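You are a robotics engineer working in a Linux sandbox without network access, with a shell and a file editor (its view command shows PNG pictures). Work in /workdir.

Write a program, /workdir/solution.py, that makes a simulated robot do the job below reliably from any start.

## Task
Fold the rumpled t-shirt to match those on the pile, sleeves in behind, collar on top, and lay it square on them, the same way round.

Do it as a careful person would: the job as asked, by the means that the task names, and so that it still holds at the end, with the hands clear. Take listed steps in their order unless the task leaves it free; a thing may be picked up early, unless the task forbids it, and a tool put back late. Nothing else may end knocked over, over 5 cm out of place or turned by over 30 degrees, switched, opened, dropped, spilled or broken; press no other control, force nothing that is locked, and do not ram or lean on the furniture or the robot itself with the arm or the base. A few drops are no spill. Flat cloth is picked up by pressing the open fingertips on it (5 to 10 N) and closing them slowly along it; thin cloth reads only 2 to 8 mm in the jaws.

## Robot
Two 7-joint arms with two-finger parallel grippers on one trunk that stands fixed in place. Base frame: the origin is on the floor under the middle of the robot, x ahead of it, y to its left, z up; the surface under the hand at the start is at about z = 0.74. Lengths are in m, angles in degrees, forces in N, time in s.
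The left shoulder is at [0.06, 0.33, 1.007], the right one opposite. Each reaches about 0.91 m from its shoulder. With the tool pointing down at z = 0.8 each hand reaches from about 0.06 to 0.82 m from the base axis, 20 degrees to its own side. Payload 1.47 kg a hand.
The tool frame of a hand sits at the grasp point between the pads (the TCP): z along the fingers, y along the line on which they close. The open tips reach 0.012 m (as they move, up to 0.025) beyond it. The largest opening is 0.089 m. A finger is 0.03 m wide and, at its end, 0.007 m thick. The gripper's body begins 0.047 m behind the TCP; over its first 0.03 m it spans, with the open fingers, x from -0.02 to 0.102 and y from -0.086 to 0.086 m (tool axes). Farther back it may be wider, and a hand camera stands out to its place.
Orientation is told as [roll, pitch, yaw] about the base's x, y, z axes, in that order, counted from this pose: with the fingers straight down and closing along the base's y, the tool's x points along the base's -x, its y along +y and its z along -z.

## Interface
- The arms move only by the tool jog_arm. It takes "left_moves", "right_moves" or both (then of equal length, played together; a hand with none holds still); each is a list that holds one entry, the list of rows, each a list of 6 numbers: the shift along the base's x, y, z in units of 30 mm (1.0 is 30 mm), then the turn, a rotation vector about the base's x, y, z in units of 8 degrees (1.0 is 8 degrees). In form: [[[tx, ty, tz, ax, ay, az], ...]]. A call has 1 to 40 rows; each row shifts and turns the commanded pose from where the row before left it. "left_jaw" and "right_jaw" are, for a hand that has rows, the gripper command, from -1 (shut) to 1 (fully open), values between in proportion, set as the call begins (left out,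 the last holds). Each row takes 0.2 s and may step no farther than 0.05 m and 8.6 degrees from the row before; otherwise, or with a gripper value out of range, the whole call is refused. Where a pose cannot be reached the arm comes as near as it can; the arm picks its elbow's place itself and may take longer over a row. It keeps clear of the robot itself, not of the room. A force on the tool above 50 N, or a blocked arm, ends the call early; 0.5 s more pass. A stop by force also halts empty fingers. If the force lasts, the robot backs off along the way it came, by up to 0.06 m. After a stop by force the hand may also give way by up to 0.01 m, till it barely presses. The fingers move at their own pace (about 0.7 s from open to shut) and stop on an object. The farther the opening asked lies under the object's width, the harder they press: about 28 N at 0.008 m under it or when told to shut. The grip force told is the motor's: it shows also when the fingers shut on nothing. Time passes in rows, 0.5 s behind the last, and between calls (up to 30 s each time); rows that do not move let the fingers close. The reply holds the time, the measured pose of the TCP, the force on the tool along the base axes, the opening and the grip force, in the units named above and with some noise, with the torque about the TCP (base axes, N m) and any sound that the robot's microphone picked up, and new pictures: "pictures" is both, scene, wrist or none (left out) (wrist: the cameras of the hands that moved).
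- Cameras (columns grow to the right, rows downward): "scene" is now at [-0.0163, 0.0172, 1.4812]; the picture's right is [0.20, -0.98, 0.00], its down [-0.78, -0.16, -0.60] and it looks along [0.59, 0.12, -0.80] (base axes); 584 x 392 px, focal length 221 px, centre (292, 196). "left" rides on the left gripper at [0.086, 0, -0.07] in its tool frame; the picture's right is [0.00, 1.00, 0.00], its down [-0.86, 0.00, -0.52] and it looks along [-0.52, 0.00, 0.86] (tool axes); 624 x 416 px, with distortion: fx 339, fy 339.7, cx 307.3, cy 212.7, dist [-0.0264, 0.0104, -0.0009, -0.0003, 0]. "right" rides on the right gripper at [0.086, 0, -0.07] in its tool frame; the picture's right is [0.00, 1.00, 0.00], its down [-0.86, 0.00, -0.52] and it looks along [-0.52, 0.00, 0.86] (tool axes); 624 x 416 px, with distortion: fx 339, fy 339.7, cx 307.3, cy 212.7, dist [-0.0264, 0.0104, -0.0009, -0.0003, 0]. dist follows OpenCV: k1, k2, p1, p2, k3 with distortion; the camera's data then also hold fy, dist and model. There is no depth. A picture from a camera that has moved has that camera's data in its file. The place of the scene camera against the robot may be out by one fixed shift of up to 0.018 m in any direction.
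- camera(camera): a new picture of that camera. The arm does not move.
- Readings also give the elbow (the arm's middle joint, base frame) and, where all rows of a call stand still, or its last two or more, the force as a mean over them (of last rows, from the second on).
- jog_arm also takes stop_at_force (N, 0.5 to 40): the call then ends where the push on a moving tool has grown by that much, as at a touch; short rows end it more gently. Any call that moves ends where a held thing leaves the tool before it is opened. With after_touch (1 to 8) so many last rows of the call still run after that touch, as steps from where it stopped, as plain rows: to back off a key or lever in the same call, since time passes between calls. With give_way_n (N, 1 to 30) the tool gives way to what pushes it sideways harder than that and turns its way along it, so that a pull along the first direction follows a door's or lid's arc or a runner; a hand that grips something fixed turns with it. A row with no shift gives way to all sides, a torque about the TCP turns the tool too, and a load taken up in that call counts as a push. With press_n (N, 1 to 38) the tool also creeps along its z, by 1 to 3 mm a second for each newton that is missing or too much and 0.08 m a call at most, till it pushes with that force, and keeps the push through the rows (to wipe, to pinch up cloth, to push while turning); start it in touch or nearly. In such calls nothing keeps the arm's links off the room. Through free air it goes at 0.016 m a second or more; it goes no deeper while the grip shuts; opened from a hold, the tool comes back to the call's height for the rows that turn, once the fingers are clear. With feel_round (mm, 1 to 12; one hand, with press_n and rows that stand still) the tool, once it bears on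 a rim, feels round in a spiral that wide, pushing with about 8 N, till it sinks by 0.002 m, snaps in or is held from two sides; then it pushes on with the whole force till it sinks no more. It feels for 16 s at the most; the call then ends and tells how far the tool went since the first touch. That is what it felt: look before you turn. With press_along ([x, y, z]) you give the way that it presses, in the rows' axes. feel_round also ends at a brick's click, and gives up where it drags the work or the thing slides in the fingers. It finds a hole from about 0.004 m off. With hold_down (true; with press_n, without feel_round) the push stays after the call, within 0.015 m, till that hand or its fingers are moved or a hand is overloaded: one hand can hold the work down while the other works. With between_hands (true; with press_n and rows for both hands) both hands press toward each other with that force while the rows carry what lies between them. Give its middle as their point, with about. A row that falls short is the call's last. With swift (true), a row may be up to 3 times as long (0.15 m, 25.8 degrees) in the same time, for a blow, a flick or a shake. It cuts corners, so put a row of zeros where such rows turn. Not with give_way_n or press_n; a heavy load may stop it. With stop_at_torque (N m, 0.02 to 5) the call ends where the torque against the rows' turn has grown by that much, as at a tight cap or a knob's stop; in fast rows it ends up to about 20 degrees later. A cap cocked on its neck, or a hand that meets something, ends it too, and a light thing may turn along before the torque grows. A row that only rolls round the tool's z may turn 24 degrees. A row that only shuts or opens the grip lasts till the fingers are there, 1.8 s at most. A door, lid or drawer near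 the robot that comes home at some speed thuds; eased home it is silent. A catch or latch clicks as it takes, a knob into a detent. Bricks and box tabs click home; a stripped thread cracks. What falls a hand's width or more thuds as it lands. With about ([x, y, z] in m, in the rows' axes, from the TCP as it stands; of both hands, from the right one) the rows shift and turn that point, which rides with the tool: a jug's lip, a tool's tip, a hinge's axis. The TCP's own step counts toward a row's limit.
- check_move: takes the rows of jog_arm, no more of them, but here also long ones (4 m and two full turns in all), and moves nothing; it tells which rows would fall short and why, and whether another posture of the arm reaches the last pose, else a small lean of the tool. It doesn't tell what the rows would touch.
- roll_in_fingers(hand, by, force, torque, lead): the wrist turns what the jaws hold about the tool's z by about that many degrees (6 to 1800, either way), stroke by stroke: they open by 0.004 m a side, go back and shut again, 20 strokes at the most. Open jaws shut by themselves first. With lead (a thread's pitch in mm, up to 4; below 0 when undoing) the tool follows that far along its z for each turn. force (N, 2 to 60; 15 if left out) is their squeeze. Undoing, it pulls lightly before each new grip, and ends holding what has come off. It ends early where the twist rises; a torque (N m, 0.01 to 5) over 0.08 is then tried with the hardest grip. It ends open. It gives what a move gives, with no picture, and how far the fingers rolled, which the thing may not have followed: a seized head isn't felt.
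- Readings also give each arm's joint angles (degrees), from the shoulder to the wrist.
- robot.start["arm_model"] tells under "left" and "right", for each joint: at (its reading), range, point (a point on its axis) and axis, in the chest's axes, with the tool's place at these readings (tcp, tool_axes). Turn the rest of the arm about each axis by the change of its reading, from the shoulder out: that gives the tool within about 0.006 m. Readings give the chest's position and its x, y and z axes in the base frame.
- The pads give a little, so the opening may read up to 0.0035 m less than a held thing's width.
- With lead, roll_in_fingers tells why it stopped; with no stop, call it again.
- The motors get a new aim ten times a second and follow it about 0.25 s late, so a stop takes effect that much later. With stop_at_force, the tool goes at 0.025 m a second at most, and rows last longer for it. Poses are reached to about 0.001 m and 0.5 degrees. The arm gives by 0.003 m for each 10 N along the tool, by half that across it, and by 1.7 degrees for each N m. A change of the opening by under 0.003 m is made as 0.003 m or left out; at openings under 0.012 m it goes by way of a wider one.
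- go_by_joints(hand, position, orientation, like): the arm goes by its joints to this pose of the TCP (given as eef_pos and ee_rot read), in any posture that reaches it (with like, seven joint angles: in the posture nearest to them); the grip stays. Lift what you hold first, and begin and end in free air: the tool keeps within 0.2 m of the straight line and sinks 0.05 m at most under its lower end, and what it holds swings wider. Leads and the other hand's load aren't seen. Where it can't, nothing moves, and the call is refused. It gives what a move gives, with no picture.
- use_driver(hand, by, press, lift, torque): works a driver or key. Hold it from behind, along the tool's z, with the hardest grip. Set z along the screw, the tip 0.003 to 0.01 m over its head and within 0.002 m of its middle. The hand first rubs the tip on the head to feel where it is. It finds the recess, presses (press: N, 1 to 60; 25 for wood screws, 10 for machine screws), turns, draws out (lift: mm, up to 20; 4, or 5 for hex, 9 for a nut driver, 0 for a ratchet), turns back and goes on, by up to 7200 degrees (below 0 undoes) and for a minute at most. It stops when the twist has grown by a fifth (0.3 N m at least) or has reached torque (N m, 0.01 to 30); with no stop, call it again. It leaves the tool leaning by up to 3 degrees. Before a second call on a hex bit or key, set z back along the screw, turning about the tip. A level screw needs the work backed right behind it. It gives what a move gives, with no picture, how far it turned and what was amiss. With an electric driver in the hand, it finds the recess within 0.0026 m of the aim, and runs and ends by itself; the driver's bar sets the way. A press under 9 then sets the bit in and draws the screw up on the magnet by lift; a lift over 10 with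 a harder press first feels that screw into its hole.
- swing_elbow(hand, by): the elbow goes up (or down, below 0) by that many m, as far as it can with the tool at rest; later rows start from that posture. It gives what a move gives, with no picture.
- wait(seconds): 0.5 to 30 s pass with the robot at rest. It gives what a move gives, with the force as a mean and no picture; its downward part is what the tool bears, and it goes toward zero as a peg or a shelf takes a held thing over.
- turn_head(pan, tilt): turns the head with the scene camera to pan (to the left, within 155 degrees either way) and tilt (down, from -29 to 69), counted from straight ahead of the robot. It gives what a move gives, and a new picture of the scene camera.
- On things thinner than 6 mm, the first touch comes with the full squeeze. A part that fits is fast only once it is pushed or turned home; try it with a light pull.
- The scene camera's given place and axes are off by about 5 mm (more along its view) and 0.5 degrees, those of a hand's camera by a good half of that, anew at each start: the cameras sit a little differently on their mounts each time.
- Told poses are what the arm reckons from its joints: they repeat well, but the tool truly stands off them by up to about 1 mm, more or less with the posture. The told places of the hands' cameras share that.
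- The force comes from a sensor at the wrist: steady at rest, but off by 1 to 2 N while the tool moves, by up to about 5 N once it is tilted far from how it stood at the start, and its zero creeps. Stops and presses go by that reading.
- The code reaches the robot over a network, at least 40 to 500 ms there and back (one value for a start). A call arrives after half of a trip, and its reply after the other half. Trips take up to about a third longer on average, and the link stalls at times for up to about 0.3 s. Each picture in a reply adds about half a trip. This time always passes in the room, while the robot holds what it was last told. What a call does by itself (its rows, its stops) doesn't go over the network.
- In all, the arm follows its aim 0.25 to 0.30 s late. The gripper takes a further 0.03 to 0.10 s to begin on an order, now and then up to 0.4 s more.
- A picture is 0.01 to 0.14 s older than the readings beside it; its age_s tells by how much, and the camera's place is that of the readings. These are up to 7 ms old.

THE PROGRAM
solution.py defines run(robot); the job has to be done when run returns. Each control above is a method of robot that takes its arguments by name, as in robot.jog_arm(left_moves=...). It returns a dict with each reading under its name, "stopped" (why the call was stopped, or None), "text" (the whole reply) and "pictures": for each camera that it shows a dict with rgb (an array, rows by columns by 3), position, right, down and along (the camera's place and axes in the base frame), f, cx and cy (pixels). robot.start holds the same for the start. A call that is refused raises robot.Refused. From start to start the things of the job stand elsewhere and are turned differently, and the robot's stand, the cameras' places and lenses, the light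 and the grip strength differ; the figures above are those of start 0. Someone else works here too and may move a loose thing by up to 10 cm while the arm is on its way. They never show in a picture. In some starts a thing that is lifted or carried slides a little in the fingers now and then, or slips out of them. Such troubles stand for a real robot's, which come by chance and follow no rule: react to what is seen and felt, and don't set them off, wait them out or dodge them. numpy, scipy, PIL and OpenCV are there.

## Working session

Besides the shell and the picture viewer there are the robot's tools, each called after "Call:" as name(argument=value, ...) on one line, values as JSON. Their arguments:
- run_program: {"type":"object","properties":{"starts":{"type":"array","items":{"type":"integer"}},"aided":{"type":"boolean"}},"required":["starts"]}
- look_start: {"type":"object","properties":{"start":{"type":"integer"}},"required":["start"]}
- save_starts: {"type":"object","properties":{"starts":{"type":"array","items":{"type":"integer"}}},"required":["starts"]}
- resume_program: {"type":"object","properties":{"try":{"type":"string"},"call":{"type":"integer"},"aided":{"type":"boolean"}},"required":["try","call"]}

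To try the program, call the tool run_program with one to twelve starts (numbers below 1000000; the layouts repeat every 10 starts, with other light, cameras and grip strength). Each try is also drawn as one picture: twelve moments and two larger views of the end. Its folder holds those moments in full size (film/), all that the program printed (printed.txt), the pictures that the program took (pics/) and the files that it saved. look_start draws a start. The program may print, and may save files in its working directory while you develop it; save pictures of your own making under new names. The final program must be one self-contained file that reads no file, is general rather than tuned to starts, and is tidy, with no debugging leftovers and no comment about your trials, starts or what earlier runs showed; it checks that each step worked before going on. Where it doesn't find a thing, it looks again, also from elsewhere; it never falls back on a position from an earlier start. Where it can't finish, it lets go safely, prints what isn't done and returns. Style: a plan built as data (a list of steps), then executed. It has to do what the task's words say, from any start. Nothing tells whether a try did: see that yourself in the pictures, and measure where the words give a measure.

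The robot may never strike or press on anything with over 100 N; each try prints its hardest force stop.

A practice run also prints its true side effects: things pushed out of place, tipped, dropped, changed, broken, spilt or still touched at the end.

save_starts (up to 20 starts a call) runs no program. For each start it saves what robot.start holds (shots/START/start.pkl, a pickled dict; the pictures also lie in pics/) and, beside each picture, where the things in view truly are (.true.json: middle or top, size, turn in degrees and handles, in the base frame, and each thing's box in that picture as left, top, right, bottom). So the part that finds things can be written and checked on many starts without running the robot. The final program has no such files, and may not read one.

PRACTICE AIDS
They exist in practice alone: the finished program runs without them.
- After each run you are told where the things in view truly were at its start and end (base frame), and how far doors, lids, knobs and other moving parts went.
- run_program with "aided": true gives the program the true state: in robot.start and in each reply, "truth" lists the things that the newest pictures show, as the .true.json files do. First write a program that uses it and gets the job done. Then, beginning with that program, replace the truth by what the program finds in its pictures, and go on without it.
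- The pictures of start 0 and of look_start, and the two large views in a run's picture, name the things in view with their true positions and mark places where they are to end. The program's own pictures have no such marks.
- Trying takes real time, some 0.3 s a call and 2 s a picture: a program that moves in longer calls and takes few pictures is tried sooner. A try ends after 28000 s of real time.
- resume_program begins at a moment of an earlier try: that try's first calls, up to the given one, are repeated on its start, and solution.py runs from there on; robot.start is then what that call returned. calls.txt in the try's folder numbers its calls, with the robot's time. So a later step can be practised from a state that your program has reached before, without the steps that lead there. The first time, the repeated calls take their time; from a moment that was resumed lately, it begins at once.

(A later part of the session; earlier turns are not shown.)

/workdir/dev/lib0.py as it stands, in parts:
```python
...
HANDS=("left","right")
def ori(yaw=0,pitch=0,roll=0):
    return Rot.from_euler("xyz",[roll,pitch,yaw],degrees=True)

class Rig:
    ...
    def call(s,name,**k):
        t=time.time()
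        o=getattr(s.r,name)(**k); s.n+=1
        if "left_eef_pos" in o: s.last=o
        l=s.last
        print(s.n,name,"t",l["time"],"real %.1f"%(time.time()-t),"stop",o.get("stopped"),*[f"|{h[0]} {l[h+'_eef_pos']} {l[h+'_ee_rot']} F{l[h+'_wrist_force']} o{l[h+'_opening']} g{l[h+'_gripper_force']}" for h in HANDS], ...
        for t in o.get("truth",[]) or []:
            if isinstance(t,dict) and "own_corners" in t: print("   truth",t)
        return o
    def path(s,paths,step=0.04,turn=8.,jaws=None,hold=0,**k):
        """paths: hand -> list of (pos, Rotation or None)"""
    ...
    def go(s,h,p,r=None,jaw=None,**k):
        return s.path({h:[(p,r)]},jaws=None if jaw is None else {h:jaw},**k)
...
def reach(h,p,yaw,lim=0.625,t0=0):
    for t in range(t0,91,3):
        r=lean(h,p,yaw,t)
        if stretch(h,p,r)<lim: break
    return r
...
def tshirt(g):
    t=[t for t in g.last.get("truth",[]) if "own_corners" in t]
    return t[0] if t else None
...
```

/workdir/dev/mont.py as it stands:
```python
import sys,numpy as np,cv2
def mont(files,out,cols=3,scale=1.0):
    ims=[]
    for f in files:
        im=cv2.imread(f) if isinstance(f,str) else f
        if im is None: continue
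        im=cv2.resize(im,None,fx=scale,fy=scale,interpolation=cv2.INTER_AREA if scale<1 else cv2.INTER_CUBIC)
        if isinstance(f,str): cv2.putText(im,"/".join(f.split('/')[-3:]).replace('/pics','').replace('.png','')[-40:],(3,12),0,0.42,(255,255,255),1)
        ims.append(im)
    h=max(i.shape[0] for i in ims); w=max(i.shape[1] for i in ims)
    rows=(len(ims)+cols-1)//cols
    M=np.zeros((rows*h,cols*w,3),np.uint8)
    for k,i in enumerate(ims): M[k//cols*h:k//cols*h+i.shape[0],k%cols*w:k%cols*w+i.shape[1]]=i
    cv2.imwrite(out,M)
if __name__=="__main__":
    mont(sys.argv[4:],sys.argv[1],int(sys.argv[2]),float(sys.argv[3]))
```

Call:
run_program(starts=[0,2,3,4], aided=true)

```text
start 0: the program ran to its end; ended at 60 s after 17 calls; force stops 0; side effects: club tee is still touched; picture: runs/004_start0/film.png
truly, at the start (base frame, m): rumpled orange t-shirt middle [0.573, 0.05, 0.766], its own corners (two of the hem, then the upper outer ends) [[0.518, 0.026, 0.746], [0.544, 0.074, 0.742], [0.583, 0.017, 0.741], [0.57, 0.196, 0.747]], the middle of its top edge [0.612, 0.089, 0.742], 20% lying open; red plug middle [0.598, -0.35, 0.746], turned -90.0 degrees
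truly, at the end (base frame, m): rumpled orange t-shirt middle [0.512, -0.173, 0.772], its own corners (two of the hem, then the upper outer ends) [[0.459, -0.193, 0.742], [0.452, -0.249, 0.745], [0.548, -0.223, 0.741], [0.462, -0.041, 0.741]], the middle of its top edge [0.599, -0.174, 0.742], 19% lying open; red plug middle [0.598, -0.35, 0.746], turned -90.0 degrees
[0.504, 0.4, 1.288], [0.459, -0.14, 1.092], [0.499, -0.166, 1.261], [0.504, 0.4, 1.288]], 'top_z': 1.293, 'own_corners': [[0.484, 0.087, 1.073], [0.46, -0.136, 1.076], [0.543, -0.09, 1.084], [0.504, 0.4, 1.288]], 'lies_open': 0.17, 'neck': [0.545, 0.166, 1.136]}
14 jog_arm t 46.3 real 28.7 stop None |l [0.4998, 0.3992, 1.2999] [-9.1, -2.0, 92.8] F[0.1, 0.6, 0.1] o0.0884 g0.0 |r [0.5044, -0.1679, 1.2976] [11.0, 9.1, -114.6] F[-0.1, 0.3, 0.0] o0.0024 g27.9
   truth {'name': 'rumpled orange t-shirt', 'centre': [0.511, -0.189, 1.055], 'corners': [[0.431, -0.209, 0.959], [0.461, -0.283, 0.958], [0.593, -0.222, 0.954], [0.521, -0.112, 0.98]], 'top_z': 1.279, 'own_corners': [[0.431, -0.209, 0.959], [0.452, -0.164, 1.083], [0.517, -0.261, 1.066], [0.481, -0.129, 0.877]], 'lies_open': 0.11, 'neck': [0.591, -0.225, 0.962]}
15 jog_arm t 50.5 real 27.2 stop None |l [0.3603, 0.3807, 1.1] [-0.2, -0.2, 60.4] F[0.8, 0.4, -0.1] o0.0884 g0.1 |r [0.5004, -0.0492, 1.4399] [31.8, 38.1, -102.6] F[1.1, -0.3, 0.1] o0.0024 g27.9
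   truth {'name': 'rumpled orange t-shirt', 'centre': [0.518, -0.033, 1.205], 'corners': [[0.451, -0.054, 1.212], [0.507, -0.122, 1.117], [0.603, -0.041, 1.214], [0.513, 0.062, 1.071]], 'top_z': 1.434, 'own_corners': [[0.457, -0.084, 1.105], [0.459, -0.039, 1.226], [0.543, -0.102, 1.207], [0.464, 0.047, 1.041]], 'lies_open': 0.11, 'neck': [0.598, -0.027, 1.109]}
16 jog_arm t 55.6 real 33.1 stop None |l [0.3593, 0.3804, 1.1] [-0.3, -0.2, 60.4] F[0.7, 0.6, -0.2] o0.0884 g0.1 |r [0.501, -0.2505, 0.8197] [0.1, 0.4, -113.6] F[-0.7, 0.7, 0.7] o0.0024 g28.0
   truth {'name': 'rumpled orange t-shirt', 'centre': [0.512, -0.174, 0.772], 'corners': [[0.478, -0.304, 0.761], [0.505, -0.296, 0.766], [0.566, -0.074, 0.753], [0.462, -0.041, 0.741]], 'top_z': 0.828, 'own_corners': [[0.459, -0.193, 0.742], [0.452, -0.249, 0.745], [0.548, -0.223, 0.741], [0.462, -0.041, 0.741]], 'lies_open': 0.19, 'neck': [0.599, -0.174, 0.742]}
17 jog_arm t 59.2 real 20.9 stop None |l [0.45, 0.1013, 1.1502] [0.3, 0.1, 30.0] F[0.3, 0.9, 0.2] o0.0884 g0.1 |r [0.5004, -0.25, 0.8199] [0.0, 0.3, -113.6] F[-0.5, 0.3, 0.4] o0.0024 g27.3
   truth {'name': 'rumpled orange t-shirt', 'centre': [0.512, -0.173, 0.772], 'corners': [[0.477, -0.304, 0.761], [0.504, -0.296, 0.766], [0.566, -0.074, 0.753], [0.462, -0.041, 0.741]], 'top_z': 0.828, 'own_corners': [[0.459, -0.193, 0.742], [0.452, -0.249, 0.745], [0.548, -0.223, 0.741], [0.462, -0.041, 0.741]], 'lies_open': 0.19, 'neck': [0.599, -0.174, 0.742]}

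start 2: the program ran to its end; ended at 54 s after 17 calls; force stops 1, the hardest at 50 N; side effects: club tee is still touched; picture: runs/004_start2/film.png
truly, at the start (base frame, m): rumpled orange t-shirt middle [0.518, 0.03, 0.766], its own corners (two of the hem, then the upper outer ends) [[0.46, 0.019, 0.746], [0.494, 0.059, 0.742], [0.521, -0.004, 0.741], [0.545, 0.174, 0.747]], the middle of its top edge [0.565, 0.06, 0.742], 20% lying open; red plug middle [0.498, -0.35, 0.746], turned -90.0 degrees; folded orange t-shirt middle [0.454, 0.507, 0.771], turned -89.0 degrees; folded orange t-shirt middle [0.463, 0.512, 0.75], turned -91.0 degrees
truly, at the end (base frame, m): rumpled orange t-shirt middle [0.492, -0.164, 0.773], its own corners (two of the hem, then the upper outer ends) [[0.528, -0.122, 0.744], [0.494, -0.211, 0.741], [0.514, -0.309, 0.745], [0.433, -0.052, 0.741]], the middle of its top edge [0.581, -0.129, 0.782], 19% lying open; red plug middle [0.498, -0.35, 0.746], turned -90.0 degrees
s': [[0.509, 0.39, 1.223], [0.479, -0.166, 1.174], [0.519, -0.163, 1.165], [0.509, 0.39, 1.223]], 'top_z': 1.235, 'own_corners': [[0.533, 0.206, 0.895], [0.532, -0.022, 0.937], [0.515, -0.148, 1.161], [0.507, 0.388, 1.232]], 'lies_open': 0.18, 'neck': [0.538, 0.091, 1.171]}
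14 jog_arm t 42.6 real 29.1 stop None |l [0.5022, 0.3689, 1.2403] [-6.3, -0.8, 78.5] F[-0.2, 0.0, -0.2] o0.0888 g0.1 |r [0.4955, -0.1383, 1.2386] [10.9, 1.4, -70.2] F[-0.2, 0.1, -0.6] o0.0029 g24.9
   truth {'name': 'rumpled orange t-shirt', 'centre': [0.497, -0.113, 0.976], 'corners': [[0.435, -0.148, 0.827], [0.516, -0.209, 0.887], [0.579, -0.085, 0.973], [0.435, -0.032, 0.807]], 'top_z': 1.226, 'own_corners': [[0.521, -0.115, 0.75], [0.494, -0.207, 0.888], [0.517, -0.204, 1.17], [0.465, -0.03, 0.791]], 'lies_open': 0.1, 'neck': [0.573, -0.1, 1.013]}
15 jog_arm t 45.7 real 23.6 stop None |l [0.3594, 0.3831, 1.1] [-0.3, -0.4, 60.2] F[-0.2, -0.1, 0.0] o0.0888 g0.0 |r [0.5, -0.0501, 1.4402] [46.7, 10.1, -66.9] F[-0.1, 0.2, -1.1] o0.0029 g24.7
   truth {'name': 'rumpled orange t-shirt', 'centre': [0.506, -0.026, 1.184], 'corners': [[0.424, 0.0, 1.007], [0.463, -0.096, 1.039], [0.543, -0.102, 1.372], [0.567, 0.041, 1.182]], 'top_z': 1.434, 'own_corners': [[0.542, -0.034, 0.949], [0.527, -0.1, 1.096], [0.543, -0.102, 1.372], [0.442, 0.018, 0.997]], 'lies_open': 0.1, 'neck': [0.569, 0.025, 1.222]}
16 jog_arm t 50.4 real 37.0 stop None |l [0.3596, 0.383, 1.0999] [-0.3, -0.5, 60.2] F[0.0, -0.1, -0.3] o0.0888 g0.0 |r [0.5008, -0.2521, 0.8193] [0.4, 0.2, -71.2] F[0.0, -0.2, -0.3] o0.0029 g25.1
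   truth {'name': 'rumpled orange t-shirt', 'centre': [0.492, -0.165, 0.773], 'corners': [[0.408, -0.045, 0.75], [0.472, -0.295, 0.769], [0.521, -0.304, 0.753], [0.558, -0.077, 0.78]], 'top_z': 0.83, 'own_corners': [[0.528, -0.122, 0.744], [0.494, -0.211, 0.741], [0.514, -0.309, 0.745], [0.433, -0.052, 0.741]], 'lies_open': 0.19, 'neck': [0.58, -0.13, 0.784]}
17 jog_arm t 53.1 real 19.3 stop None |l [0.4503, 0.0999, 1.1509] [0.1, 0.1, 30.1] F[-0.1, 0.0, 0.1] o0.0888 g0.1 |r [0.5002, -0.2511, 0.8197] [0.4, 0.2, -71.1] F[0.2, -0.1, 0.5] o0.0029 g25.4
   truth {'name': 'rumpled orange t-shirt', 'centre': [0.492, -0.164, 0.773], 'corners': [[0.408, -0.045, 0.75], [0.471, -0.294, 0.77], [0.521, -0.303, 0.753], [0.558, -0.077, 0.779]], 'top_z': 0.83, 'own_corners': [[0.528, -0.122, 0.744], [0.494, -0.211, 0.741], [0.514, -0.309, 0.746], [0.433, -0.052, 0.741]], 'lies_open': 0.19, 'neck': [0.581, -0.129, 0.782]}

start 3: the program ran to its end; ended at 49 s after 17 calls; force stops 0; side effects: none; picture: runs/004_start3/film.png
truly, at the start (base frame, m): rumpled orange t-shirt middle [0.525, 0.011, 0.766], its own corners (two of the hem, then the upper outer ends) [[0.471, -0.014, 0.746], [0.495, 0.034, 0.742], [0.536, -0.022, 0.741], [0.517, 0.157, 0.747]], the middle of its top edge [0.563, 0.051, 0.742], 21% lying open; folded orange t-shirt middle [0.454, 0.407, 0.771], turned -89.0 degrees; red plug middle [0.498, -0.45, 0.746], turned -90.0 degrees; folded orange t-shirt middle [0.463, 0.412, 0.75], turned -91.0 degrees
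truly, at the end (base frame, m): rumpled orange t-shirt middle [0.521, 0.372, 0.794], its own corners (two of the hem, then the upper outer ends) [[0.569, 0.442, 0.782], [0.528, 0.384, 0.783], [0.512, 0.247, 0.741], [0.61, 0.532, 0.741]], the middle of its top edge [0.587, 0.39, 0.781], 23% lying open; red plug middle [0.498, -0.45, 0.746], turned -90.0 degrees
0.868], [0.476, 0.582, 0.964]], 'top_z': 1.295, 'own_corners': [[0.465, 0.583, 0.965], [0.502, 0.535, 0.776], [0.547, 0.541, 0.823], [0.501, 0.419, 1.291]], 'lies_open': 0.13, 'neck': [0.517, 0.475, 1.068]}
14 jog_arm t 39.4 real 31.0 stop None |l [0.5004, 0.3986, 1.3006] [-8.7, -1.6, 94.8] F[0.0, 0.1, -0.2] o0.0886 g0.0 |r [0.5039, -0.1677, 1.2995] [13.3, 4.7, -91.9] F[0.3, 0.0, 0.2] o0.0 g0.1
   truth {'name': 'rumpled orange t-shirt', 'centre': [0.521, 0.372, 0.794], 'corners': [[0.39, 0.361, 0.79], [0.499, 0.233, 0.745], [0.62, 0.425, 0.779], [0.611, 0.537, 0.755]], 'top_z': 0.857, 'own_corners': [[0.569, 0.442, 0.782], [0.528, 0.384, 0.783], [0.512, 0.247, 0.741], [0.61, 0.532, 0.741]], 'lies_open': 0.23, 'neck': [0.587, 0.39, 0.781]}
15 jog_arm t 41.8 real 8.0 stop stopped in row 9 (left hand): the arm was blocked (forearm on something outside); the commanded pose is now the measured one |l [0.3629, 0.3795, 1.1042] [-0.2, -0.6, 61.0] F[0.1, 0.2, 0.1] o0.0886 g0.0 |r [0.4988, -0.0534, 1.4352] [41.5, 23.5, -81.9] F[-0.2, 0.2, -0.2] o0.0 g0.1
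   truth {'name': 'rumpled orange t-shirt', 'centre': [0.521, 0.372, 0.794], 'corners': [[0.39, 0.361, 0.79], [0.499, 0.233, 0.745], [0.62, 0.425, 0.779], [0.611, 0.537, 0.755]], 'top_z': 0.857, 'own_corners': [[0.569, 0.442, 0.782], [0.528, 0.384, 0.783], [0.512, 0.247, 0.741], [0.61, 0.532, 0.741]], 'lies_open': 0.23, 'neck': [0.587, 0.39, 0.781]}
16 jog_arm t 46.1 real 5.9 stop None |l [0.3632, 0.3797, 1.1045] [-0.2, -0.6, 61.1] F[0.1, -0.1, -0.2] o0.0886 g0.1 |r [0.5005, -0.2506, 0.8199] [-0.1, 0.1, -90.8] F[-0.2, -0.4, -0.1] o0.0 g0.1
   truth {'name': 'rumpled orange t-shirt', 'centre': [0.521, 0.372, 0.794], 'corners': [[0.39, 0.361, 0.79], [0.499, 0.233, 0.745], [0.62, 0.425, 0.779], [0.611, 0.537, 0.755]], 'top_z': 0.857, 'own_corners': [[0.569, 0.442, 0.782], [0.528, 0.384, 0.783], [0.512, 0.247, 0.741], [0.61, 0.532, 0.741]], 'lies_open': 0.23, 'neck': [0.587, 0.39, 0.781]}
17 jog_arm t 48.5 real 3.9 stop None |l [0.4498, 0.0991, 1.1509] [0.2, -0.2, 29.9] F[0.0, 0.1, 0.1] o0.0886 g0.0 |r [0.5003, -0.2501, 0.8202] [0.0, 0.1, -90.8] F[-0.2, 0.2, 0.0] o0.0 g0.1
   truth {'name': 'rumpled orange t-shirt', 'centre': [0.521, 0.372, 0.794], 'corners': [[0.39, 0.361, 0.79], [0.499, 0.233, 0.745], [0.62, 0.425, 0.779], [0.611, 0.537, 0.755]], 'top_z': 0.857, 'own_corners': [[0.569, 0.442, 0.782], [0.528, 0.384, 0.783], [0.512, 0.247, 0.741], [0.61, 0.532, 0.741]], 'lies_open': 0.23, 'neck': [0.587, 0.39, 0.781]}

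start 4: the program ran to its end; ended at 49 s after 17 calls; force stops 0; side effects: club tee is still touched; picture: runs/004_start4/film.png
truly, at the start (base frame, m): rumpled orange t-shirt middle [0.633, 0.122, 0.766], its own corners (two of the hem, then the upper outer ends) [[0.581, 0.092, 0.746], [0.601, 0.142, 0.742], [0.647, 0.09, 0.741], [0.613, 0.267, 0.747]], the middle of its top edge [0.667, 0.165, 0.742], 20% lying open; red plug middle [0.598, -0.35, 0.746], turned -90.0 degrees; folded orange t-shirt middle [0.554, 0.507, 0.771], turned -89.0 degrees
truly, at the end (base frame, m): rumpled orange t-shirt middle [0.482, -0.188, 0.772], its own corners (two of the hem, then the upper outer ends) [[0.524, -0.093, 0.746], [0.529, -0.276, 0.751], [0.54, -0.3, 0.741], [0.41, -0.079, 0.741]], the middle of its top edge [0.502, -0.102, 0.759], 19% lying open; red plug middle [0.598, -0.35, 0.746], turned -90.0 degrees
 'corners': [[0.447, -0.157, 1.183], [0.537, -0.195, 1.188], [0.505, 0.388, 1.277], [0.504, 0.388, 1.285]], 'top_z': 1.298, 'own_corners': [[0.52, -0.065, 1.244], [0.523, -0.141, 1.218], [0.54, -0.179, 1.174], [0.504, 0.388, 1.285]], 'lies_open': 0.19, 'neck': [0.536, 0.091, 1.2]}
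14 jog_arm t 38.6 real 35.4 stop None |l [0.4996, 0.3977, 1.3008] [-9.1, -0.8, 99.4] F[0.3, 0.1, 0.1] o0.0888 g0.1 |r [0.5042, -0.1659, 1.2989] [13.9, 3.1, -84.7] F[-0.2, -0.2, -0.6] o0.0048 g23.3
   truth {'name': 'rumpled orange t-shirt', 'centre': [0.504, -0.147, 1.141], 'corners': [[0.432, -0.093, 0.908], [0.46, -0.205, 1.198], [0.566, -0.219, 1.182], [0.593, -0.071, 1.129]], 'top_z': 1.296, 'own_corners': [[0.564, -0.091, 1.064], [0.537, -0.188, 1.211], [0.549, -0.235, 1.178], [0.43, -0.096, 0.893]], 'lies_open': 0.11, 'neck': [0.556, -0.086, 1.089]}
15 jog_arm t 41.6 real 37.5 stop None |l [0.3609, 0.3803, 1.0999] [0.0, 0.1, 60.1] F[0.1, 0.1, 0.1] o0.0888 g0.0 |r [0.5, -0.0501, 1.4402] [45.0, 19.3, -76.0] F[-0.5, -1.0, 1.1] o0.0044 g22.7
   truth {'name': 'rumpled orange t-shirt', 'centre': [0.507, -0.015, 1.293], 'corners': [[0.421, 0.03, 1.047], [0.518, -0.112, 1.402], [0.587, -0.067, 1.33], [0.562, 0.087, 1.292]], 'top_z': 1.444, 'own_corners': [[0.541, 0.066, 1.223], [0.552, -0.047, 1.36], [0.574, -0.085, 1.321], [0.421, 0.03, 1.047]], 'lies_open': 0.11, 'neck': [0.536, 0.062, 1.248]}
16 jog_arm t 45.9 real 38.1 stop None |l [0.3608, 0.3805, 1.0998] [0.0, 0.0, 60.1] F[0.3, 0.4, 0.0] o0.0888 g0.1 |r [0.5007, -0.2506, 0.8197] [0.1, -0.1, -83.6] F[-0.2, 0.1, 0.1] o0.0044 g23.3
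   truth {'name': 'rumpled orange t-shirt', 'centre': [0.483, -0.189, 0.772], 'corners': [[0.413, -0.06, 0.748], [0.461, -0.301, 0.773], [0.563, -0.323, 0.75], [0.556, -0.102, 0.743]], 'top_z': 0.837, 'own_corners': [[0.524, -0.093, 0.746], [0.529, -0.276, 0.75], [0.54, -0.3, 0.741], [0.41, -0.079, 0.741]], 'lies_open': 0.19, 'neck': [0.502, -0.102, 0.759]}
17 jog_arm t 49.2 real 28.5 stop None |l [0.4503, 0.1001, 1.1503] [0.0, -0.2, 30.0] F[0.0, 0.4, -0.1] o0.0888 g0.2 |r [0.5004, -0.2501, 0.8199] [0.0, -0.1, -83.6] F[0.0, 0.1, 0.1] o0.0044 g22.9
   truth {'name': 'rumpled orange t-shirt', 'centre': [0.482, -0.188, 0.772], 'corners': [[0.413, -0.06, 0.748], [0.461, -0.3, 0.774], [0.562, -0.323, 0.75], [0.556, -0.102, 0.743]], 'top_z': 0.837, 'own_corners': [[0.524, -0.093, 0.746], [0.529, -0.276, 0.751], [0.54, -0.3, 0.741], [0.41, -0.079, 0.741]], 'lies_open': 0.19, 'neck': [0.502, -0.102, 0.759]}
```

```bash
cd /workdir; ls runs
```

```text
002_start1
003_start0
004_start0
004_start2
004_start3
004_start4
```

```bash
cd /workdir/runs; for d in 004_*; do echo $d $(grep -o 'real [0-9.]*' $d/printed.txt | awk '{s+=$2} END {print s}') $(stat -c %y $d/film.png | cut -c12-19) $(stat -c %y $d/solution.py | cut -c12-19); done; grep -v truth 004_start2/printed.txt | cut -c1-260 | tail -17; cd 004_start2/pics; ls *.png | tr '\n' ' '; python3 /workdir/dev/mont.py /tmp/m.png 4 0.75 $(ls *.png | tail -n +5)
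```

```text
004_start0 558.5 00:00:00 22:03:40
004_start2 539.7 00:00:00 22:03:39
004_start3 439.6 00:00:00 22:03:36
004_start4 520 00:00:00 22:03:34
1 turn_head t 1.3 real 2.0 stop None |l [0.3672, 0.2817, 1.0901] [0.0, -0.1, 0.0] F[0.0, 0.1, -0.1] o0.0888 g0.1 |r [0.4396, -0.1449, 1.0056] [0.0, 0.0, 0.0] F[0.0, 0.2, 0.0] o0.0888 g0.0
2 jog_arm t 3.9 real 2.4 stop None |l [0.4503, 0.3, 1.0] [-0.1, -0.3, 60.2] F[-0.1, -0.1, -0.1] o0.0888 g0.1 |r [0.3588, -0.3802, 1.1] [0.2, 0.1, -60.1] F[0.1, 0.1, 0.1] o0.0888 g0.1
3 jog_arm t 6.6 real 3.2 stop None |l [0.5404, 0.1545, 0.7891] [0.1, 0.1, 79.3] F[-0.2, 0.0, -0.2] o0.0499 g0.1 |r [0.3591, -0.38, 1.0999] [0.0, -0.1, -60.0] F[-0.1, 0.0, 0.2] o0.0888 g0.1
4 jog_arm t 8.9 real 10.0 stop stopped in row 2 (left hand): the force on the tool changed by as much as was asked; the commanded pose now lies on the row's line, as far along as the tool got |l [0.5414, 0.1542, 0.7663] [0.2, 0.1, 79.3] F[0.3, -0.1, 1.5] o0.04
5 jog_arm t 11.6 real 26.3 stop None |l [0.5415, 0.1537, 0.7677] [-0.2, 0.1, 79.4] F[-1.5, 0.5, 5.0] o0.0035 g24.8 |r [0.359, -0.38, 1.0999] [0.0, -0.1, -60.0] F[0.2, 0.1, -0.1] o0.0888 g0.0
6 jog_arm t 16.8 real 55.7 stop None |l [0.5002, 0.001, 1.4377] [-47.9, 20.2, 70.0] F[0.0, 0.1, -1.0] o0.0035 g24.4 |r [0.3591, -0.38, 1.0999] [0.0, -0.1, -60.0] F[-0.2, 0.0, 0.0] o0.0888 g0.1
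7 jog_arm t 20.2 real 34.6 stop None |l [0.501, 0.3202, 1.1205] [0.1, -0.1, 79.5] F[0.0, 0.1, -0.3] o0.0032 g25.3 |r [0.3593, -0.3801, 1.0998] [0.0, -0.1, -60.0] F[0.3, -0.3, -0.1] o0.0888 g0.0
8 jog_arm t 23.6 real 28.6 stop None |l [0.501, 0.3198, 1.1209] [0.1, -0.1, 79.5] F[-0.3, -0.1, -0.5] o0.0032 g25.3 |r [0.5, -0.1014, 1.0505] [0.2, 0.1, -30.2] F[-0.1, 0.0, 0.1] o0.0888 g0.1
9 jog_arm t 28.0 real 47.2 stop None |l [0.5002, 0.3198, 1.1203] [0.1, -0.1, 79.5] F[-0.1, -0.2, -0.7] o0.0032 g24.8 |r [0.5035, 0.1868, 0.7855] [-0.3, 0.0, -71.3] F[-0.1, -0.1, 0.3] o0.0499 g0.0
10 jog_arm t 30.2 real 30.6 stop stopped in row 2 (right hand): the force on the tool changed by as much as was asked; the commanded pose now lies on the row's line, as far along as the tool got |l [0.5, 0.3198, 1.1196] [0.1, -0.1, 79.5] F[-0.2, -0.4, -1.4] o0
11 jog_arm t 33.1 real 55.5 stop None |l [0.4999, 0.3197, 1.1196] [0.1, -0.1, 79.5] F[-0.2, -0.3, -1.4] o0.0032 g24.9 |r [0.5045, 0.1868, 0.7714] [0.3, 0.3, -71.2] F[-0.7, -0.3, 6.2] o0.0083 g25.6
12 jog_arm t 37.1 real 85.7 stop None |l [0.4999, 0.3613, 1.1006] [0.0, 1.3, 78.2] F[-0.3, -28.4, -0.7] o0.0032 g25.0 |r [0.4946, -0.1348, 1.0976] [0.2, 1.4, -70.1] F[0.2, 28.6, -0.3] o0.008 g24.6
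13 jog_arm t 39.5 real 48.9 stop stopped in row 6 (right hand): the force on the tool passed its limit at 50 N (the readings are from after the stop); the commanded pose is now the measured one |l [0.5018, 0.3699, 1.2412] [-6.3, -0.8, 78.6] F[-1.0, -6.5, 0.1] 
14 jog_arm t 42.6 real 29.1 stop None |l [0.5022, 0.3689, 1.2403] [-6.3, -0.8, 78.5] F[-0.2, 0.0, -0.2] o0.0888 g0.1 |r [0.4955, -0.1383, 1.2386] [10.9, 1.4, -70.2] F[-0.2, 0.1, -0.6] o0.0029 g24.9
15 jog_arm t 45.7 real 23.6 stop None |l [0.3594, 0.3831, 1.1] [-0.3, -0.4, 60.2] F[-0.2, -0.1, 0.0] o0.0888 g0.0 |r [0.5, -0.0501, 1.4402] [46.7, 10.1, -66.9] F[-0.1, 0.2, -1.1] o0.0029 g24.7
16 jog_arm t 50.4 real 37.0 stop None |l [0.3596, 0.383, 1.0999] [-0.3, -0.5, 60.2] F[0.0, -0.1, -0.3] o0.0888 g0.0 |r [0.5008, -0.2521, 0.8193] [0.4, 0.2, -71.2] F[0.0, -0.2, -0.3] o0.0029 g25.1
17 jog_arm t 53.1 real 19.3 stop None |l [0.4503, 0.0999, 1.1509] [0.1, 0.1, 30.1] F[-0.1, 0.0, 0.1] o0.0888 g0.1 |r [0.5002, -0.2511, 0.8197] [0.4, 0.2, -71.1] F[0.2, -0.1, 0.5] o0.0029 g25.4
000_left.png 000_right.png 000_scene.png 001_scene.png 003_left.png 006_left.png 007_scene.png 008_scene.png 009_right.png 009_scene.png 010_right.png 013_right.png 014_left.png 014_right.png 014_scene.png 015_left.png 015_right.png 015_scene.png 017_left.png 017_right.png 017_scene.png 018_scene.png 019_left.png 019_scene.png 
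```

View /tmp/m.png

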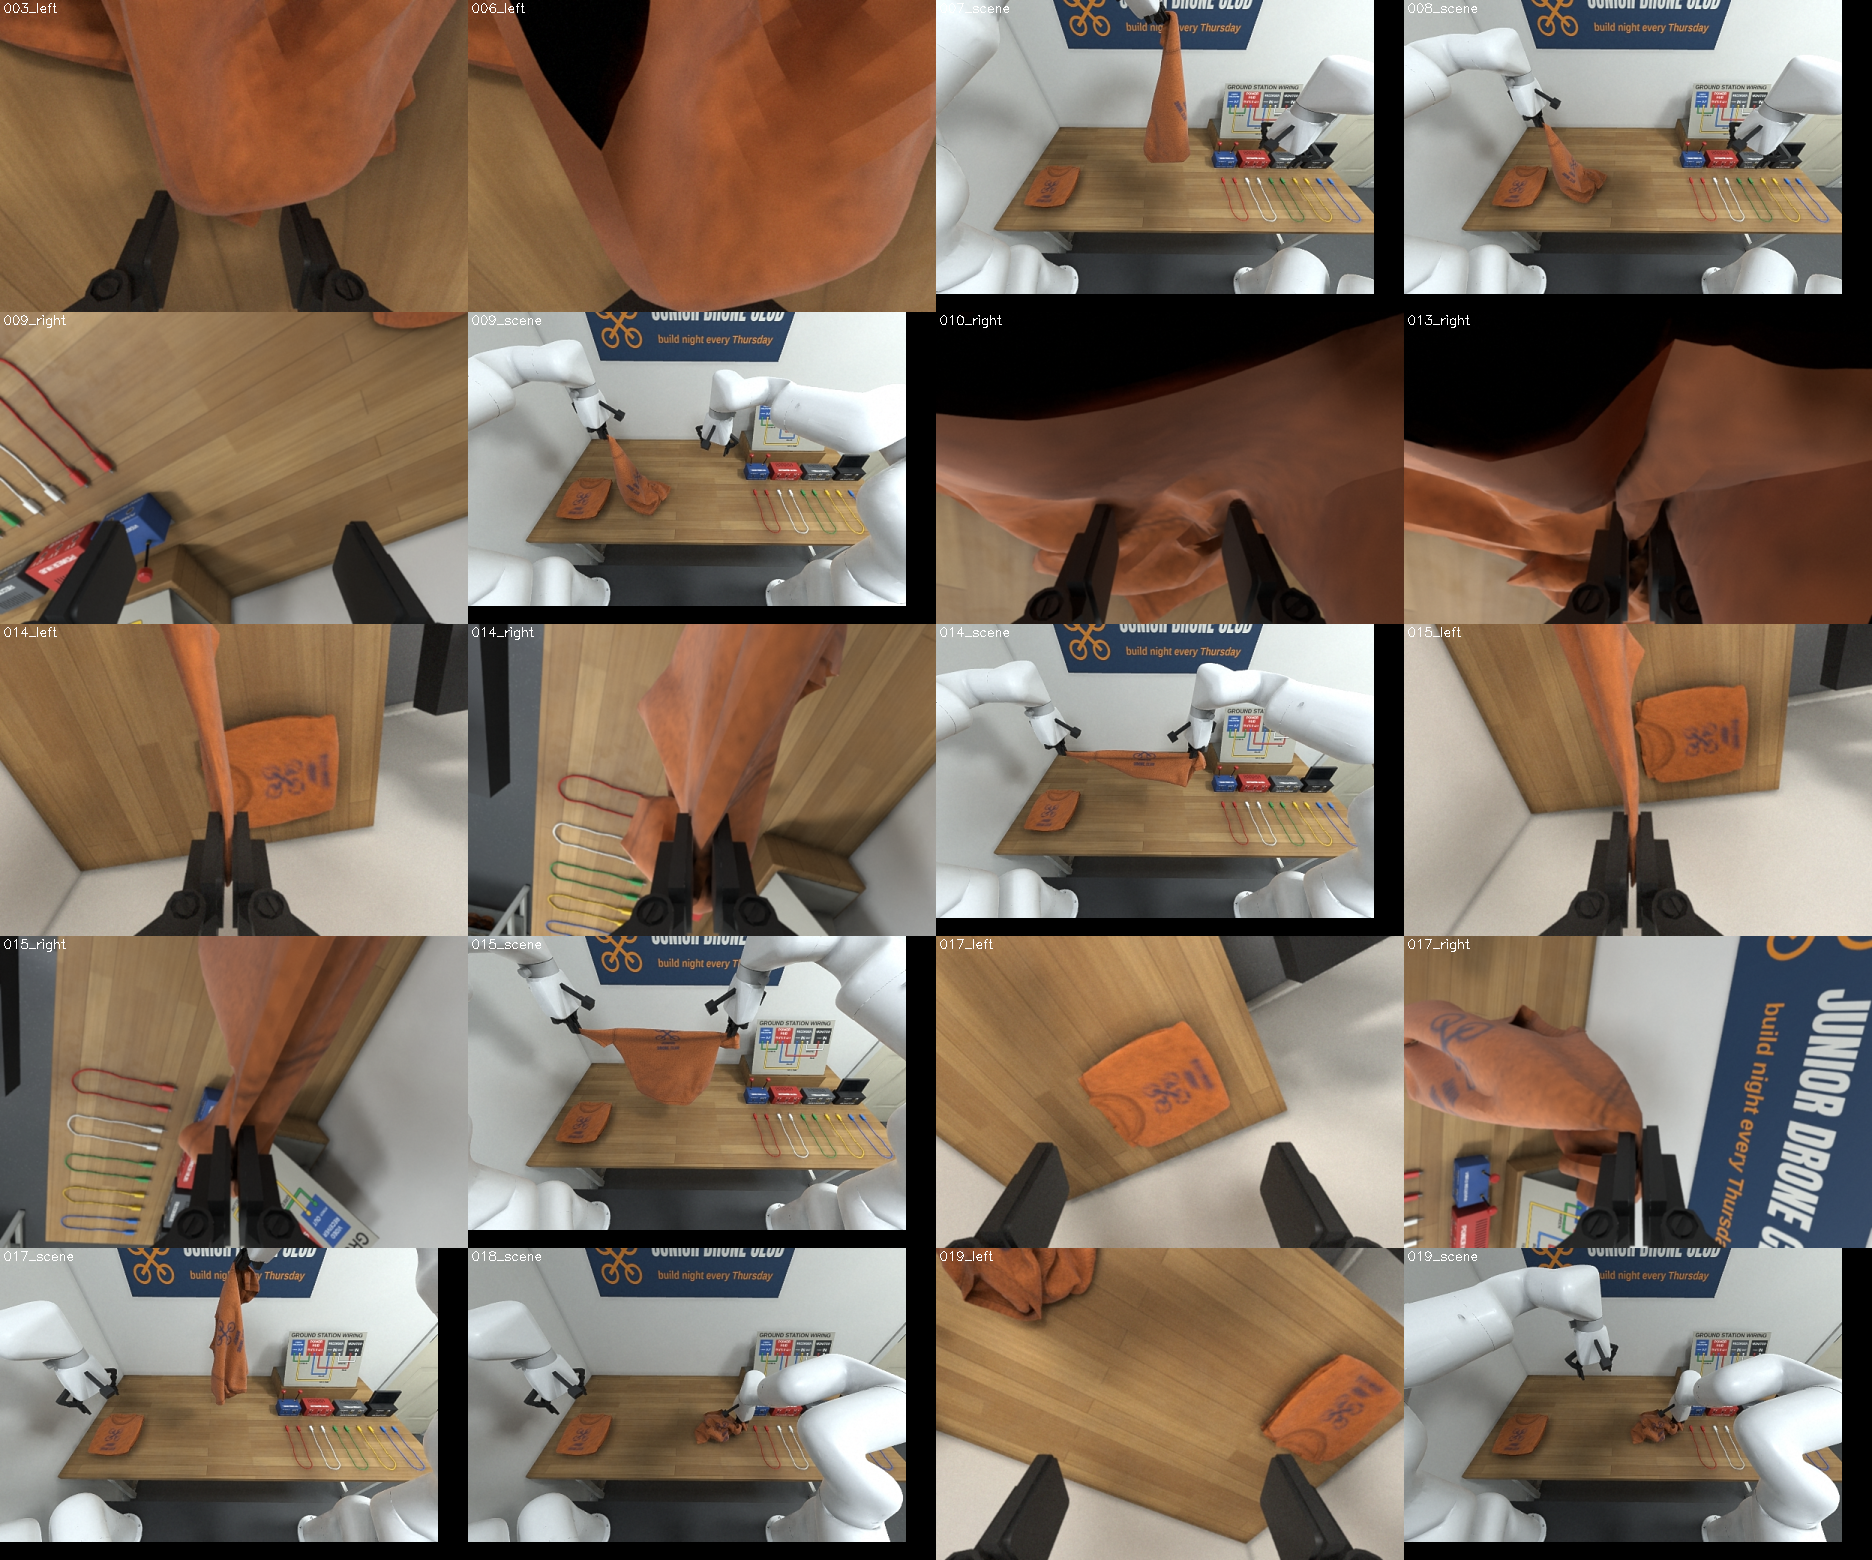

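```bash
cd /workdir/dev; python3 - <<'EOF'
s=open('lib0.py').read()
s=s.replace('''print(s.n,name,"t",l["time"],"real %.1f"%(time.time()-t),"stop",o.get("stopped"),*[f"|{h[0]} {l[h+'_eef_pos']} {l[h+'_ee_rot']} F{l[h+'_wrist_force']} o{l[h+'_opening']} g{l[h+'_gripper_force']}" for h in HANDS],flush=True)''',
'''print(s.n,name,"t",l["time"],"real %.1f"%(time.time()-t),"stop",o.get("stopped"),*[f"|{h[0]} {l[h+'_eef_pos']} {l[h+'_ee_rot']} F{l[h+'_wrist_force']} o{l[h+'_opening']} g{l[h+'_gripper_force']} E{l[h+'_elbow']} J{l[h+'_joint angles']}" for h in HANDS],flush=True,file=s.f)
        print(s.n,o["text"],file=s.f2,flush=True)''')
s=s.replace('print("   truth",t)','print("   truth",t,file=s.f)')
s=s.replace('s.n=0','s.n=0; s.f=open("log.txt","w"); s.f2=open("text.txt","w")')
open('lib0.py','w').write(s)
EOF
cat > p3.py <<'EOF'
LAY={0:(0.573,0.05,0.555,0.507),1:(0.662,0.251,0.604,0.607),2:(0.518,0.03,0.454,0.507),3:(0.525,0.011,0.454,0.407),4:(0.633,0.122,0.554,0.507),5:(0.476,-0.044,0.504,0.357),6:(0.624,0.22,0.555,0.607),7:(0.564,0.233,0.504,0.607),8:(0.574,0.21,0.504,0.607),9:(0.473,-0.092,0.404,0.357)}
def layout(g):
    c=tshirt(g)["centre"]
    return min(LAY,key=lambda k:math.hypot(LAY[k][0]-c[0],LAY[k][1]-c[1]))
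def run(robot):
    g=Rig(robot); L=layout(g); px,py=LAY[L][2:]
    g.call("turn_head",pan=0,tilt=50)
    g.call("swing_elbow",hand="left",by=0.1)
    g.path({"left":[((0.42,0.2,1.1),ori(80)),((0.42,0.2,1.1),ori(160))],"right":[((0.42,-0.25,1.1),ori(-80)),((0.42,-0.25,1.1),ori(-160))]},swift=True,step=0.1,turn=24)
    g.call("swing_elbow",hand="left",by=0.1)
    pl=(px-0.15,py-0.33,1.33); pr=(0.35,-0.33,1.2)
    g.path({"left":[(pl,ori(0,-38)*ori(180))],"right":[(pr,ori(0,-38)*ori(180))]},pictures="both")
    g.go("left",(px-0.08,py-0.03,1.05),ori(0,-31)*ori(180),pictures="wrist")
    for p,y in [((px,py,0.92),180),((px-0.12,py,0.86),180),((px-0.12,py,0.86),90),((px+0.12,py,0.86),90),((px+0.12,py,1.05),90),((px-0.12,py,1.05),90),((px-0.12,py,1.05),180),((px-0.12,py,1.05),270),((px+0.1,py,0.86),270)]:
        g.go("left",p,reach("left",p,y))
    g.call("swing_elbow",hand="left",by=0.1)
    g.path({"left":[((0.35,0.3,1.2),ori(0,-38)*ori(180))]})
    pr=(px-0.15,py-0.55,1.33)
    g.path({"right":[(pr,ori(0,-38)*ori(180))]},pictures="both")
EOF
cat lib0.py p3.py > ../solution.py
```

```text
(no output)
```

Call:
run_program(starts=[0,1,2,3,4,5,6,7,8,9,15,19], aided=true)

```text
start 0: the program ran to its end; ended at 48 s after 18 calls; force stops 0; side effects: none; picture: runs/005_start0/film.png
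truly, at the start (base frame, m): rumpled orange t-shirt middle [0.573, 0.05, 0.766], its own corners (two of the hem, then the upper outer ends) [[0.518, 0.026, 0.746], [0.544, 0.074, 0.742], [0.583, 0.017, 0.741], [0.57, 0.196, 0.747]], the middle of its top edge [0.612, 0.089, 0.742], 20% lying open; red plug middle [0.598, -0.35, 0.746], turned -90.0 degrees
truly, at the end (base frame, m): rumpled orange t-shirt middle [0.573, 0.05, 0.766], its own corners (two of the hem, then the upper outer ends) [[0.518, 0.026, 0.746], [0.544, 0.074, 0.742], [0.583, 0.017, 0.741], [0.57, 0.196, 0.747]], the middle of its top edge [0.612, 0.089, 0.742], 20% lying open

start 1: the program ran to its end; ended at 49 s after 18 calls; force stops 0; side effects: none; picture: runs/005_start1/film.png
truly, at the start (base frame, m): rumpled orange t-shirt middle [0.662, 0.251, 0.766], its own corners (two of the hem, then the upper outer ends) [[0.611, 0.22, 0.746], [0.63, 0.27, 0.742], [0.677, 0.22, 0.741], [0.637, 0.395, 0.747]], the middle of its top edge [0.695, 0.295, 0.742], 20% lying open
truly, at the end (base frame, m): rumpled orange t-shirt middle [0.662, 0.251, 0.766], its own corners (two of the hem, then the upper outer ends) [[0.611, 0.22, 0.746], [0.63, 0.27, 0.742], [0.677, 0.22, 0.741], [0.637, 0.395, 0.747]], the middle of its top edge [0.695, 0.295, 0.742], 20% lying open

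start 2: the program ran to its end; ended at 43 s after 18 calls; force stops 0; side effects: none; picture: runs/005_start2/film.png
truly, at the start (base frame, m): rumpled orange t-shirt middle [0.518, 0.03, 0.766], its own corners (two of the hem, then the upper outer ends) [[0.46, 0.019, 0.746], [0.494, 0.059, 0.742], [0.521, -0.004, 0.741], [0.545, 0.174, 0.747]], the middle of its top edge [0.565, 0.06, 0.742], 20% lying open; red plug middle [0.498, -0.35, 0.746], turned -90.0 degrees; folded orange t-shirt middle [0.454, 0.507, 0.771], turned -89.0 degrees; folded orange t-shirt middle [0.463, 0.512, 0.75], turned -91.0 degrees
truly, at the end (base frame, m): rumpled orange t-shirt middle [0.518, 0.03, 0.766], its own corners (two of the hem, then the upper outer ends) [[0.46, 0.019, 0.746], [0.494, 0.059, 0.742], [0.521, -0.004, 0.741], [0.545, 0.174, 0.747]], the middle of its top edge [0.565, 0.06, 0.742], 20% lying open

start 3: the program ran to its end; ended at 36 s after 18 calls; force stops 0; side effects: none; picture: runs/005_start3/film.png
truly, at the start (base frame, m): rumpled orange t-shirt middle [0.525, 0.011, 0.766], its own corners (two of the hem, then the upper outer ends) [[0.471, -0.014, 0.746], [0.495, 0.034, 0.742], [0.536, -0.022, 0.741], [0.517, 0.157, 0.747]], the middle of its top edge [0.563, 0.051, 0.742], 21% lying open; folded orange t-shirt middle [0.454, 0.407, 0.771], turned -89.0 degrees; red plug middle [0.498, -0.45, 0.746], turned -90.0 degrees; folded orange t-shirt middle [0.463, 0.412, 0.75], turned -91.0 degrees
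truly, at the end (base frame, m): rumpled orange t-shirt middle [0.525, 0.011, 0.766], its own corners (two of the hem, then the upper outer ends) [[0.471, -0.014, 0.746], [0.495, 0.034, 0.742], [0.536, -0.022, 0.741], [0.517, 0.157, 0.747]], the middle of its top edge [0.563, 0.051, 0.742], 21% lying open

start 4: the program ran to its end; ended at 42 s after 18 calls; force stops 0; side effects: none; picture: runs/005_start4/film.png
truly, at the start (base frame, m): rumpled orange t-shirt middle [0.633, 0.122, 0.766], its own corners (two of the hem, then the upper outer ends) [[0.581, 0.092, 0.746], [0.601, 0.142, 0.742], [0.647, 0.09, 0.741], [0.613, 0.267, 0.747]], the middle of its top edge [0.667, 0.165, 0.742], 20% lying open; red plug middle [0.598, -0.35, 0.746], turned -90.0 degrees; folded orange t-shirt middle [0.554, 0.507, 0.771], turned -89.0 degrees
truly, at the end (base frame, m): rumpled orange t-shirt middle [0.633, 0.122, 0.766], its own corners (two of the hem, then the upper outer ends) [[0.581, 0.092, 0.746], [0.601, 0.142, 0.742], [0.647, 0.09, 0.741], [0.613, 0.267, 0.747]], the middle of its top edge [0.667, 0.165, 0.742], 20% lying open

start 5: the program ran to its end; ended at 44 s after 18 calls; force stops 0; side effects: none; picture: runs/005_start5/film.png
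truly, at the start (base frame, m): rumpled orange t-shirt middle [0.476, -0.044, 0.766], its own corners (two of the hem, then the upper outer ends) [[0.417, -0.043, 0.746], [0.459, -0.011, 0.742], [0.472, -0.079, 0.741], [0.534, 0.09, 0.747]], the middle of its top edge [0.528, -0.025, 0.742], 20% lying open; folded orange t-shirt middle [0.504, 0.357, 0.771], turned -89.0 degrees
truly, at the end (base frame, m): rumpled orange t-shirt middle [0.476, -0.044, 0.766], its own corners (two of the hem, then the upper outer ends) [[0.417, -0.043, 0.746], [0.459, -0.011, 0.742], [0.472, -0.079, 0.741], [0.534, 0.09, 0.747]], the middle of its top edge [0.528, -0.025, 0.742], 20% lying open

start 6: the program ran to its end; ended at 32 s after 18 calls; force stops 0; side effects: none; picture: runs/005_start6/film.png
truly, at the start (base frame, m): rumpled orange t-shirt middle [0.624, 0.22, 0.766], its own corners (two of the hem, then the upper outer ends) [[0.583, 0.176, 0.746], [0.588, 0.23, 0.742], [0.646, 0.193, 0.741], [0.563, 0.353, 0.747]], the middle of its top edge [0.645, 0.271, 0.742], 20% lying open; folded orange t-shirt middle [0.555, 0.607, 0.771], turned -89.0 degrees; folded orange t-shirt middle [0.563, 0.612, 0.75], turned -91.0 degrees; red plug middle [0.598, -0.25, 0.746], turned -90.0 degrees
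truly, at the end (base frame, m): rumpled orange t-shirt middle [0.624, 0.22, 0.766], its own corners (two of the hem, then the upper outer ends) [[0.583, 0.176, 0.746], [0.588, 0.23, 0.742], [0.646, 0.193, 0.741], [0.563, 0.353, 0.747]], the middle of its top edge [0.645, 0.271, 0.742], 20% lying open

start 7: the program ran to its end; ended at 39 s after 18 calls; force stops 0; side effects: none; picture: runs/005_start7/film.png
truly, at the start (base frame, m): rumpled orange t-shirt middle [0.564, 0.233, 0.766], its own corners (two of the hem, then the upper outer ends) [[0.506, 0.22, 0.746], [0.54, 0.261, 0.742], [0.568, 0.198, 0.741], [0.59, 0.376, 0.747]], the middle of its top edge [0.61, 0.263, 0.742], 20% lying open; red plug middle [0.548, -0.25, 0.746], turned -90.0 degrees
truly, at the end (base frame, m): rumpled orange t-shirt middle [0.564, 0.233, 0.766], its own corners (two of the hem, then the upper outer ends) [[0.506, 0.22, 0.746], [0.54, 0.261, 0.742], [0.568, 0.198, 0.741], [0.59, 0.376, 0.747]], the middle of its top edge [0.61, 0.263, 0.742], 20% lying open

start 8: the program ran to its end; ended at 24 s after 18 calls; force stops 0; side effects: none; picture: runs/005_start8/film.png
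truly, at the start (base frame, m): rumpled orange t-shirt middle [0.574, 0.21, 0.766], its own corners (two of the hem, then the upper outer ends) [[0.532, 0.168, 0.746], [0.539, 0.222, 0.742], [0.596, 0.183, 0.741], [0.519, 0.345, 0.747]], the middle of its top edge [0.597, 0.26, 0.742], 21% lying open; red plug middle [0.548, -0.25, 0.746], turned -90.0 degrees; folded orange t-shirt middle [0.505, 0.607, 0.771], turned -89.0 degrees; folded orange t-shirt middle [0.513, 0.612, 0.75], turned -91.0 degrees
truly, at the end (base frame, m): rumpled orange t-shirt middle [0.574, 0.21, 0.766], its own corners (two of the hem, then the upper outer ends) [[0.532, 0.168, 0.746], [0.539, 0.222, 0.742], [0.596, 0.183, 0.741], [0.519, 0.345, 0.747]], the middle of its top edge [0.597, 0.26, 0.742], 21% lying open; folded orange t-shirt middle [0.505, 0.607, 0.771], turned -89.0 degrees; folded orange t-shirt middle [0.513, 0.612, 0.75], turned -91.0 degrees

start 9: the program ran to its end; ended at 45 s after 18 calls; force stops 0; side effects: none; picture: runs/005_start9/film.png
truly, at the start (base frame, m): rumpled orange t-shirt middle [0.473, -0.092, 0.766], its own corners (two of the hem, then the upper outer ends) [[0.42, -0.121, 0.746], [0.442, -0.071, 0.742], [0.486, -0.125, 0.741], [0.457, 0.053, 0.747]], the middle of its top edge [0.508, -0.051, 0.742], 20% lying open; folded orange t-shirt middle [0.404, 0.357, 0.771], turned -89.0 degrees; red plug middle [0.448, -0.5, 0.746], turned -90.0 degrees; folded orange t-shirt middle [0.413, 0.362, 0.75], turned -91.0 degrees
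truly, at the end (base frame, m): rumpled orange t-shirt middle [0.473, -0.092, 0.766], its own corners (two of the hem, then the upper outer ends) [[0.42, -0.121, 0.746], [0.442, -0.071, 0.742], [0.486, -0.125, 0.741], [0.457, 0.053, 0.747]], the middle of its top edge [0.508, -0.051, 0.742], 20% lying open; folded orange t-shirt middle [0.404, 0.357, 0.771], turned -89.0 degrees

start 15: the program ran to its end; ended at 39 s after 18 calls; force stops 0; side effects: none; picture: runs/005_start15/film.png
truly, at the start (base frame, m): rumpled orange t-shirt middle [0.476, -0.044, 0.766], its own corners (two of the hem, then the upper outer ends) [[0.417, -0.043, 0.746], [0.459, -0.011, 0.742], [0.472, -0.079, 0.741], [0.534, 0.09, 0.747]], the middle of its top edge [0.528, -0.025, 0.742], 20% lying open; folded orange t-shirt middle [0.504, 0.357, 0.771], turned -89.0 degrees
truly, at the end (base frame, m): rumpled orange t-shirt middle [0.476, -0.044, 0.766], its own corners (two of the hem, then the upper outer ends) [[0.417, -0.043, 0.746], [0.459, -0.011, 0.742], [0.472, -0.079, 0.741], [0.534, 0.09, 0.747]], the middle of its top edge [0.528, -0.025, 0.742], 20% lying open

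start 19: the program ran to its end; ended at 37 s after 18 calls; force stops 0; side effects: pressed on wallx+ with the arm or base; picture: runs/005_start19/film.png
truly, at the start (base frame, m): rumpled orange t-shirt middle [0.473, -0.092, 0.766], its own corners (two of the hem, then the upper outer ends) [[0.42, -0.121, 0.746], [0.442, -0.071, 0.742], [0.486, -0.125, 0.741], [0.457, 0.053, 0.747]], the middle of its top edge [0.508, -0.051, 0.742], 20% lying open; folded orange t-shirt middle [0.404, 0.357, 0.771], turned -89.0 degrees; folded orange t-shirt middle [0.413, 0.362, 0.75], turned -91.0 degrees; red plug middle [0.448, -0.5, 0.746], turned -90.0 degrees
truly, at the end (base frame, m): rumpled orange t-shirt middle [0.473, -0.092, 0.766], its own corners (two of the hem, then the upper outer ends) [[0.42, -0.121, 0.746], [0.442, -0.071, 0.742], [0.486, -0.125, 0.741], [0.457, 0.053, 0.747]], the middle of its top edge [0.508, -0.051, 0.742], 20% lying open; folded orange t-shirt middle [0.404, 0.357, 0.771], turned -89.0 degrees
```

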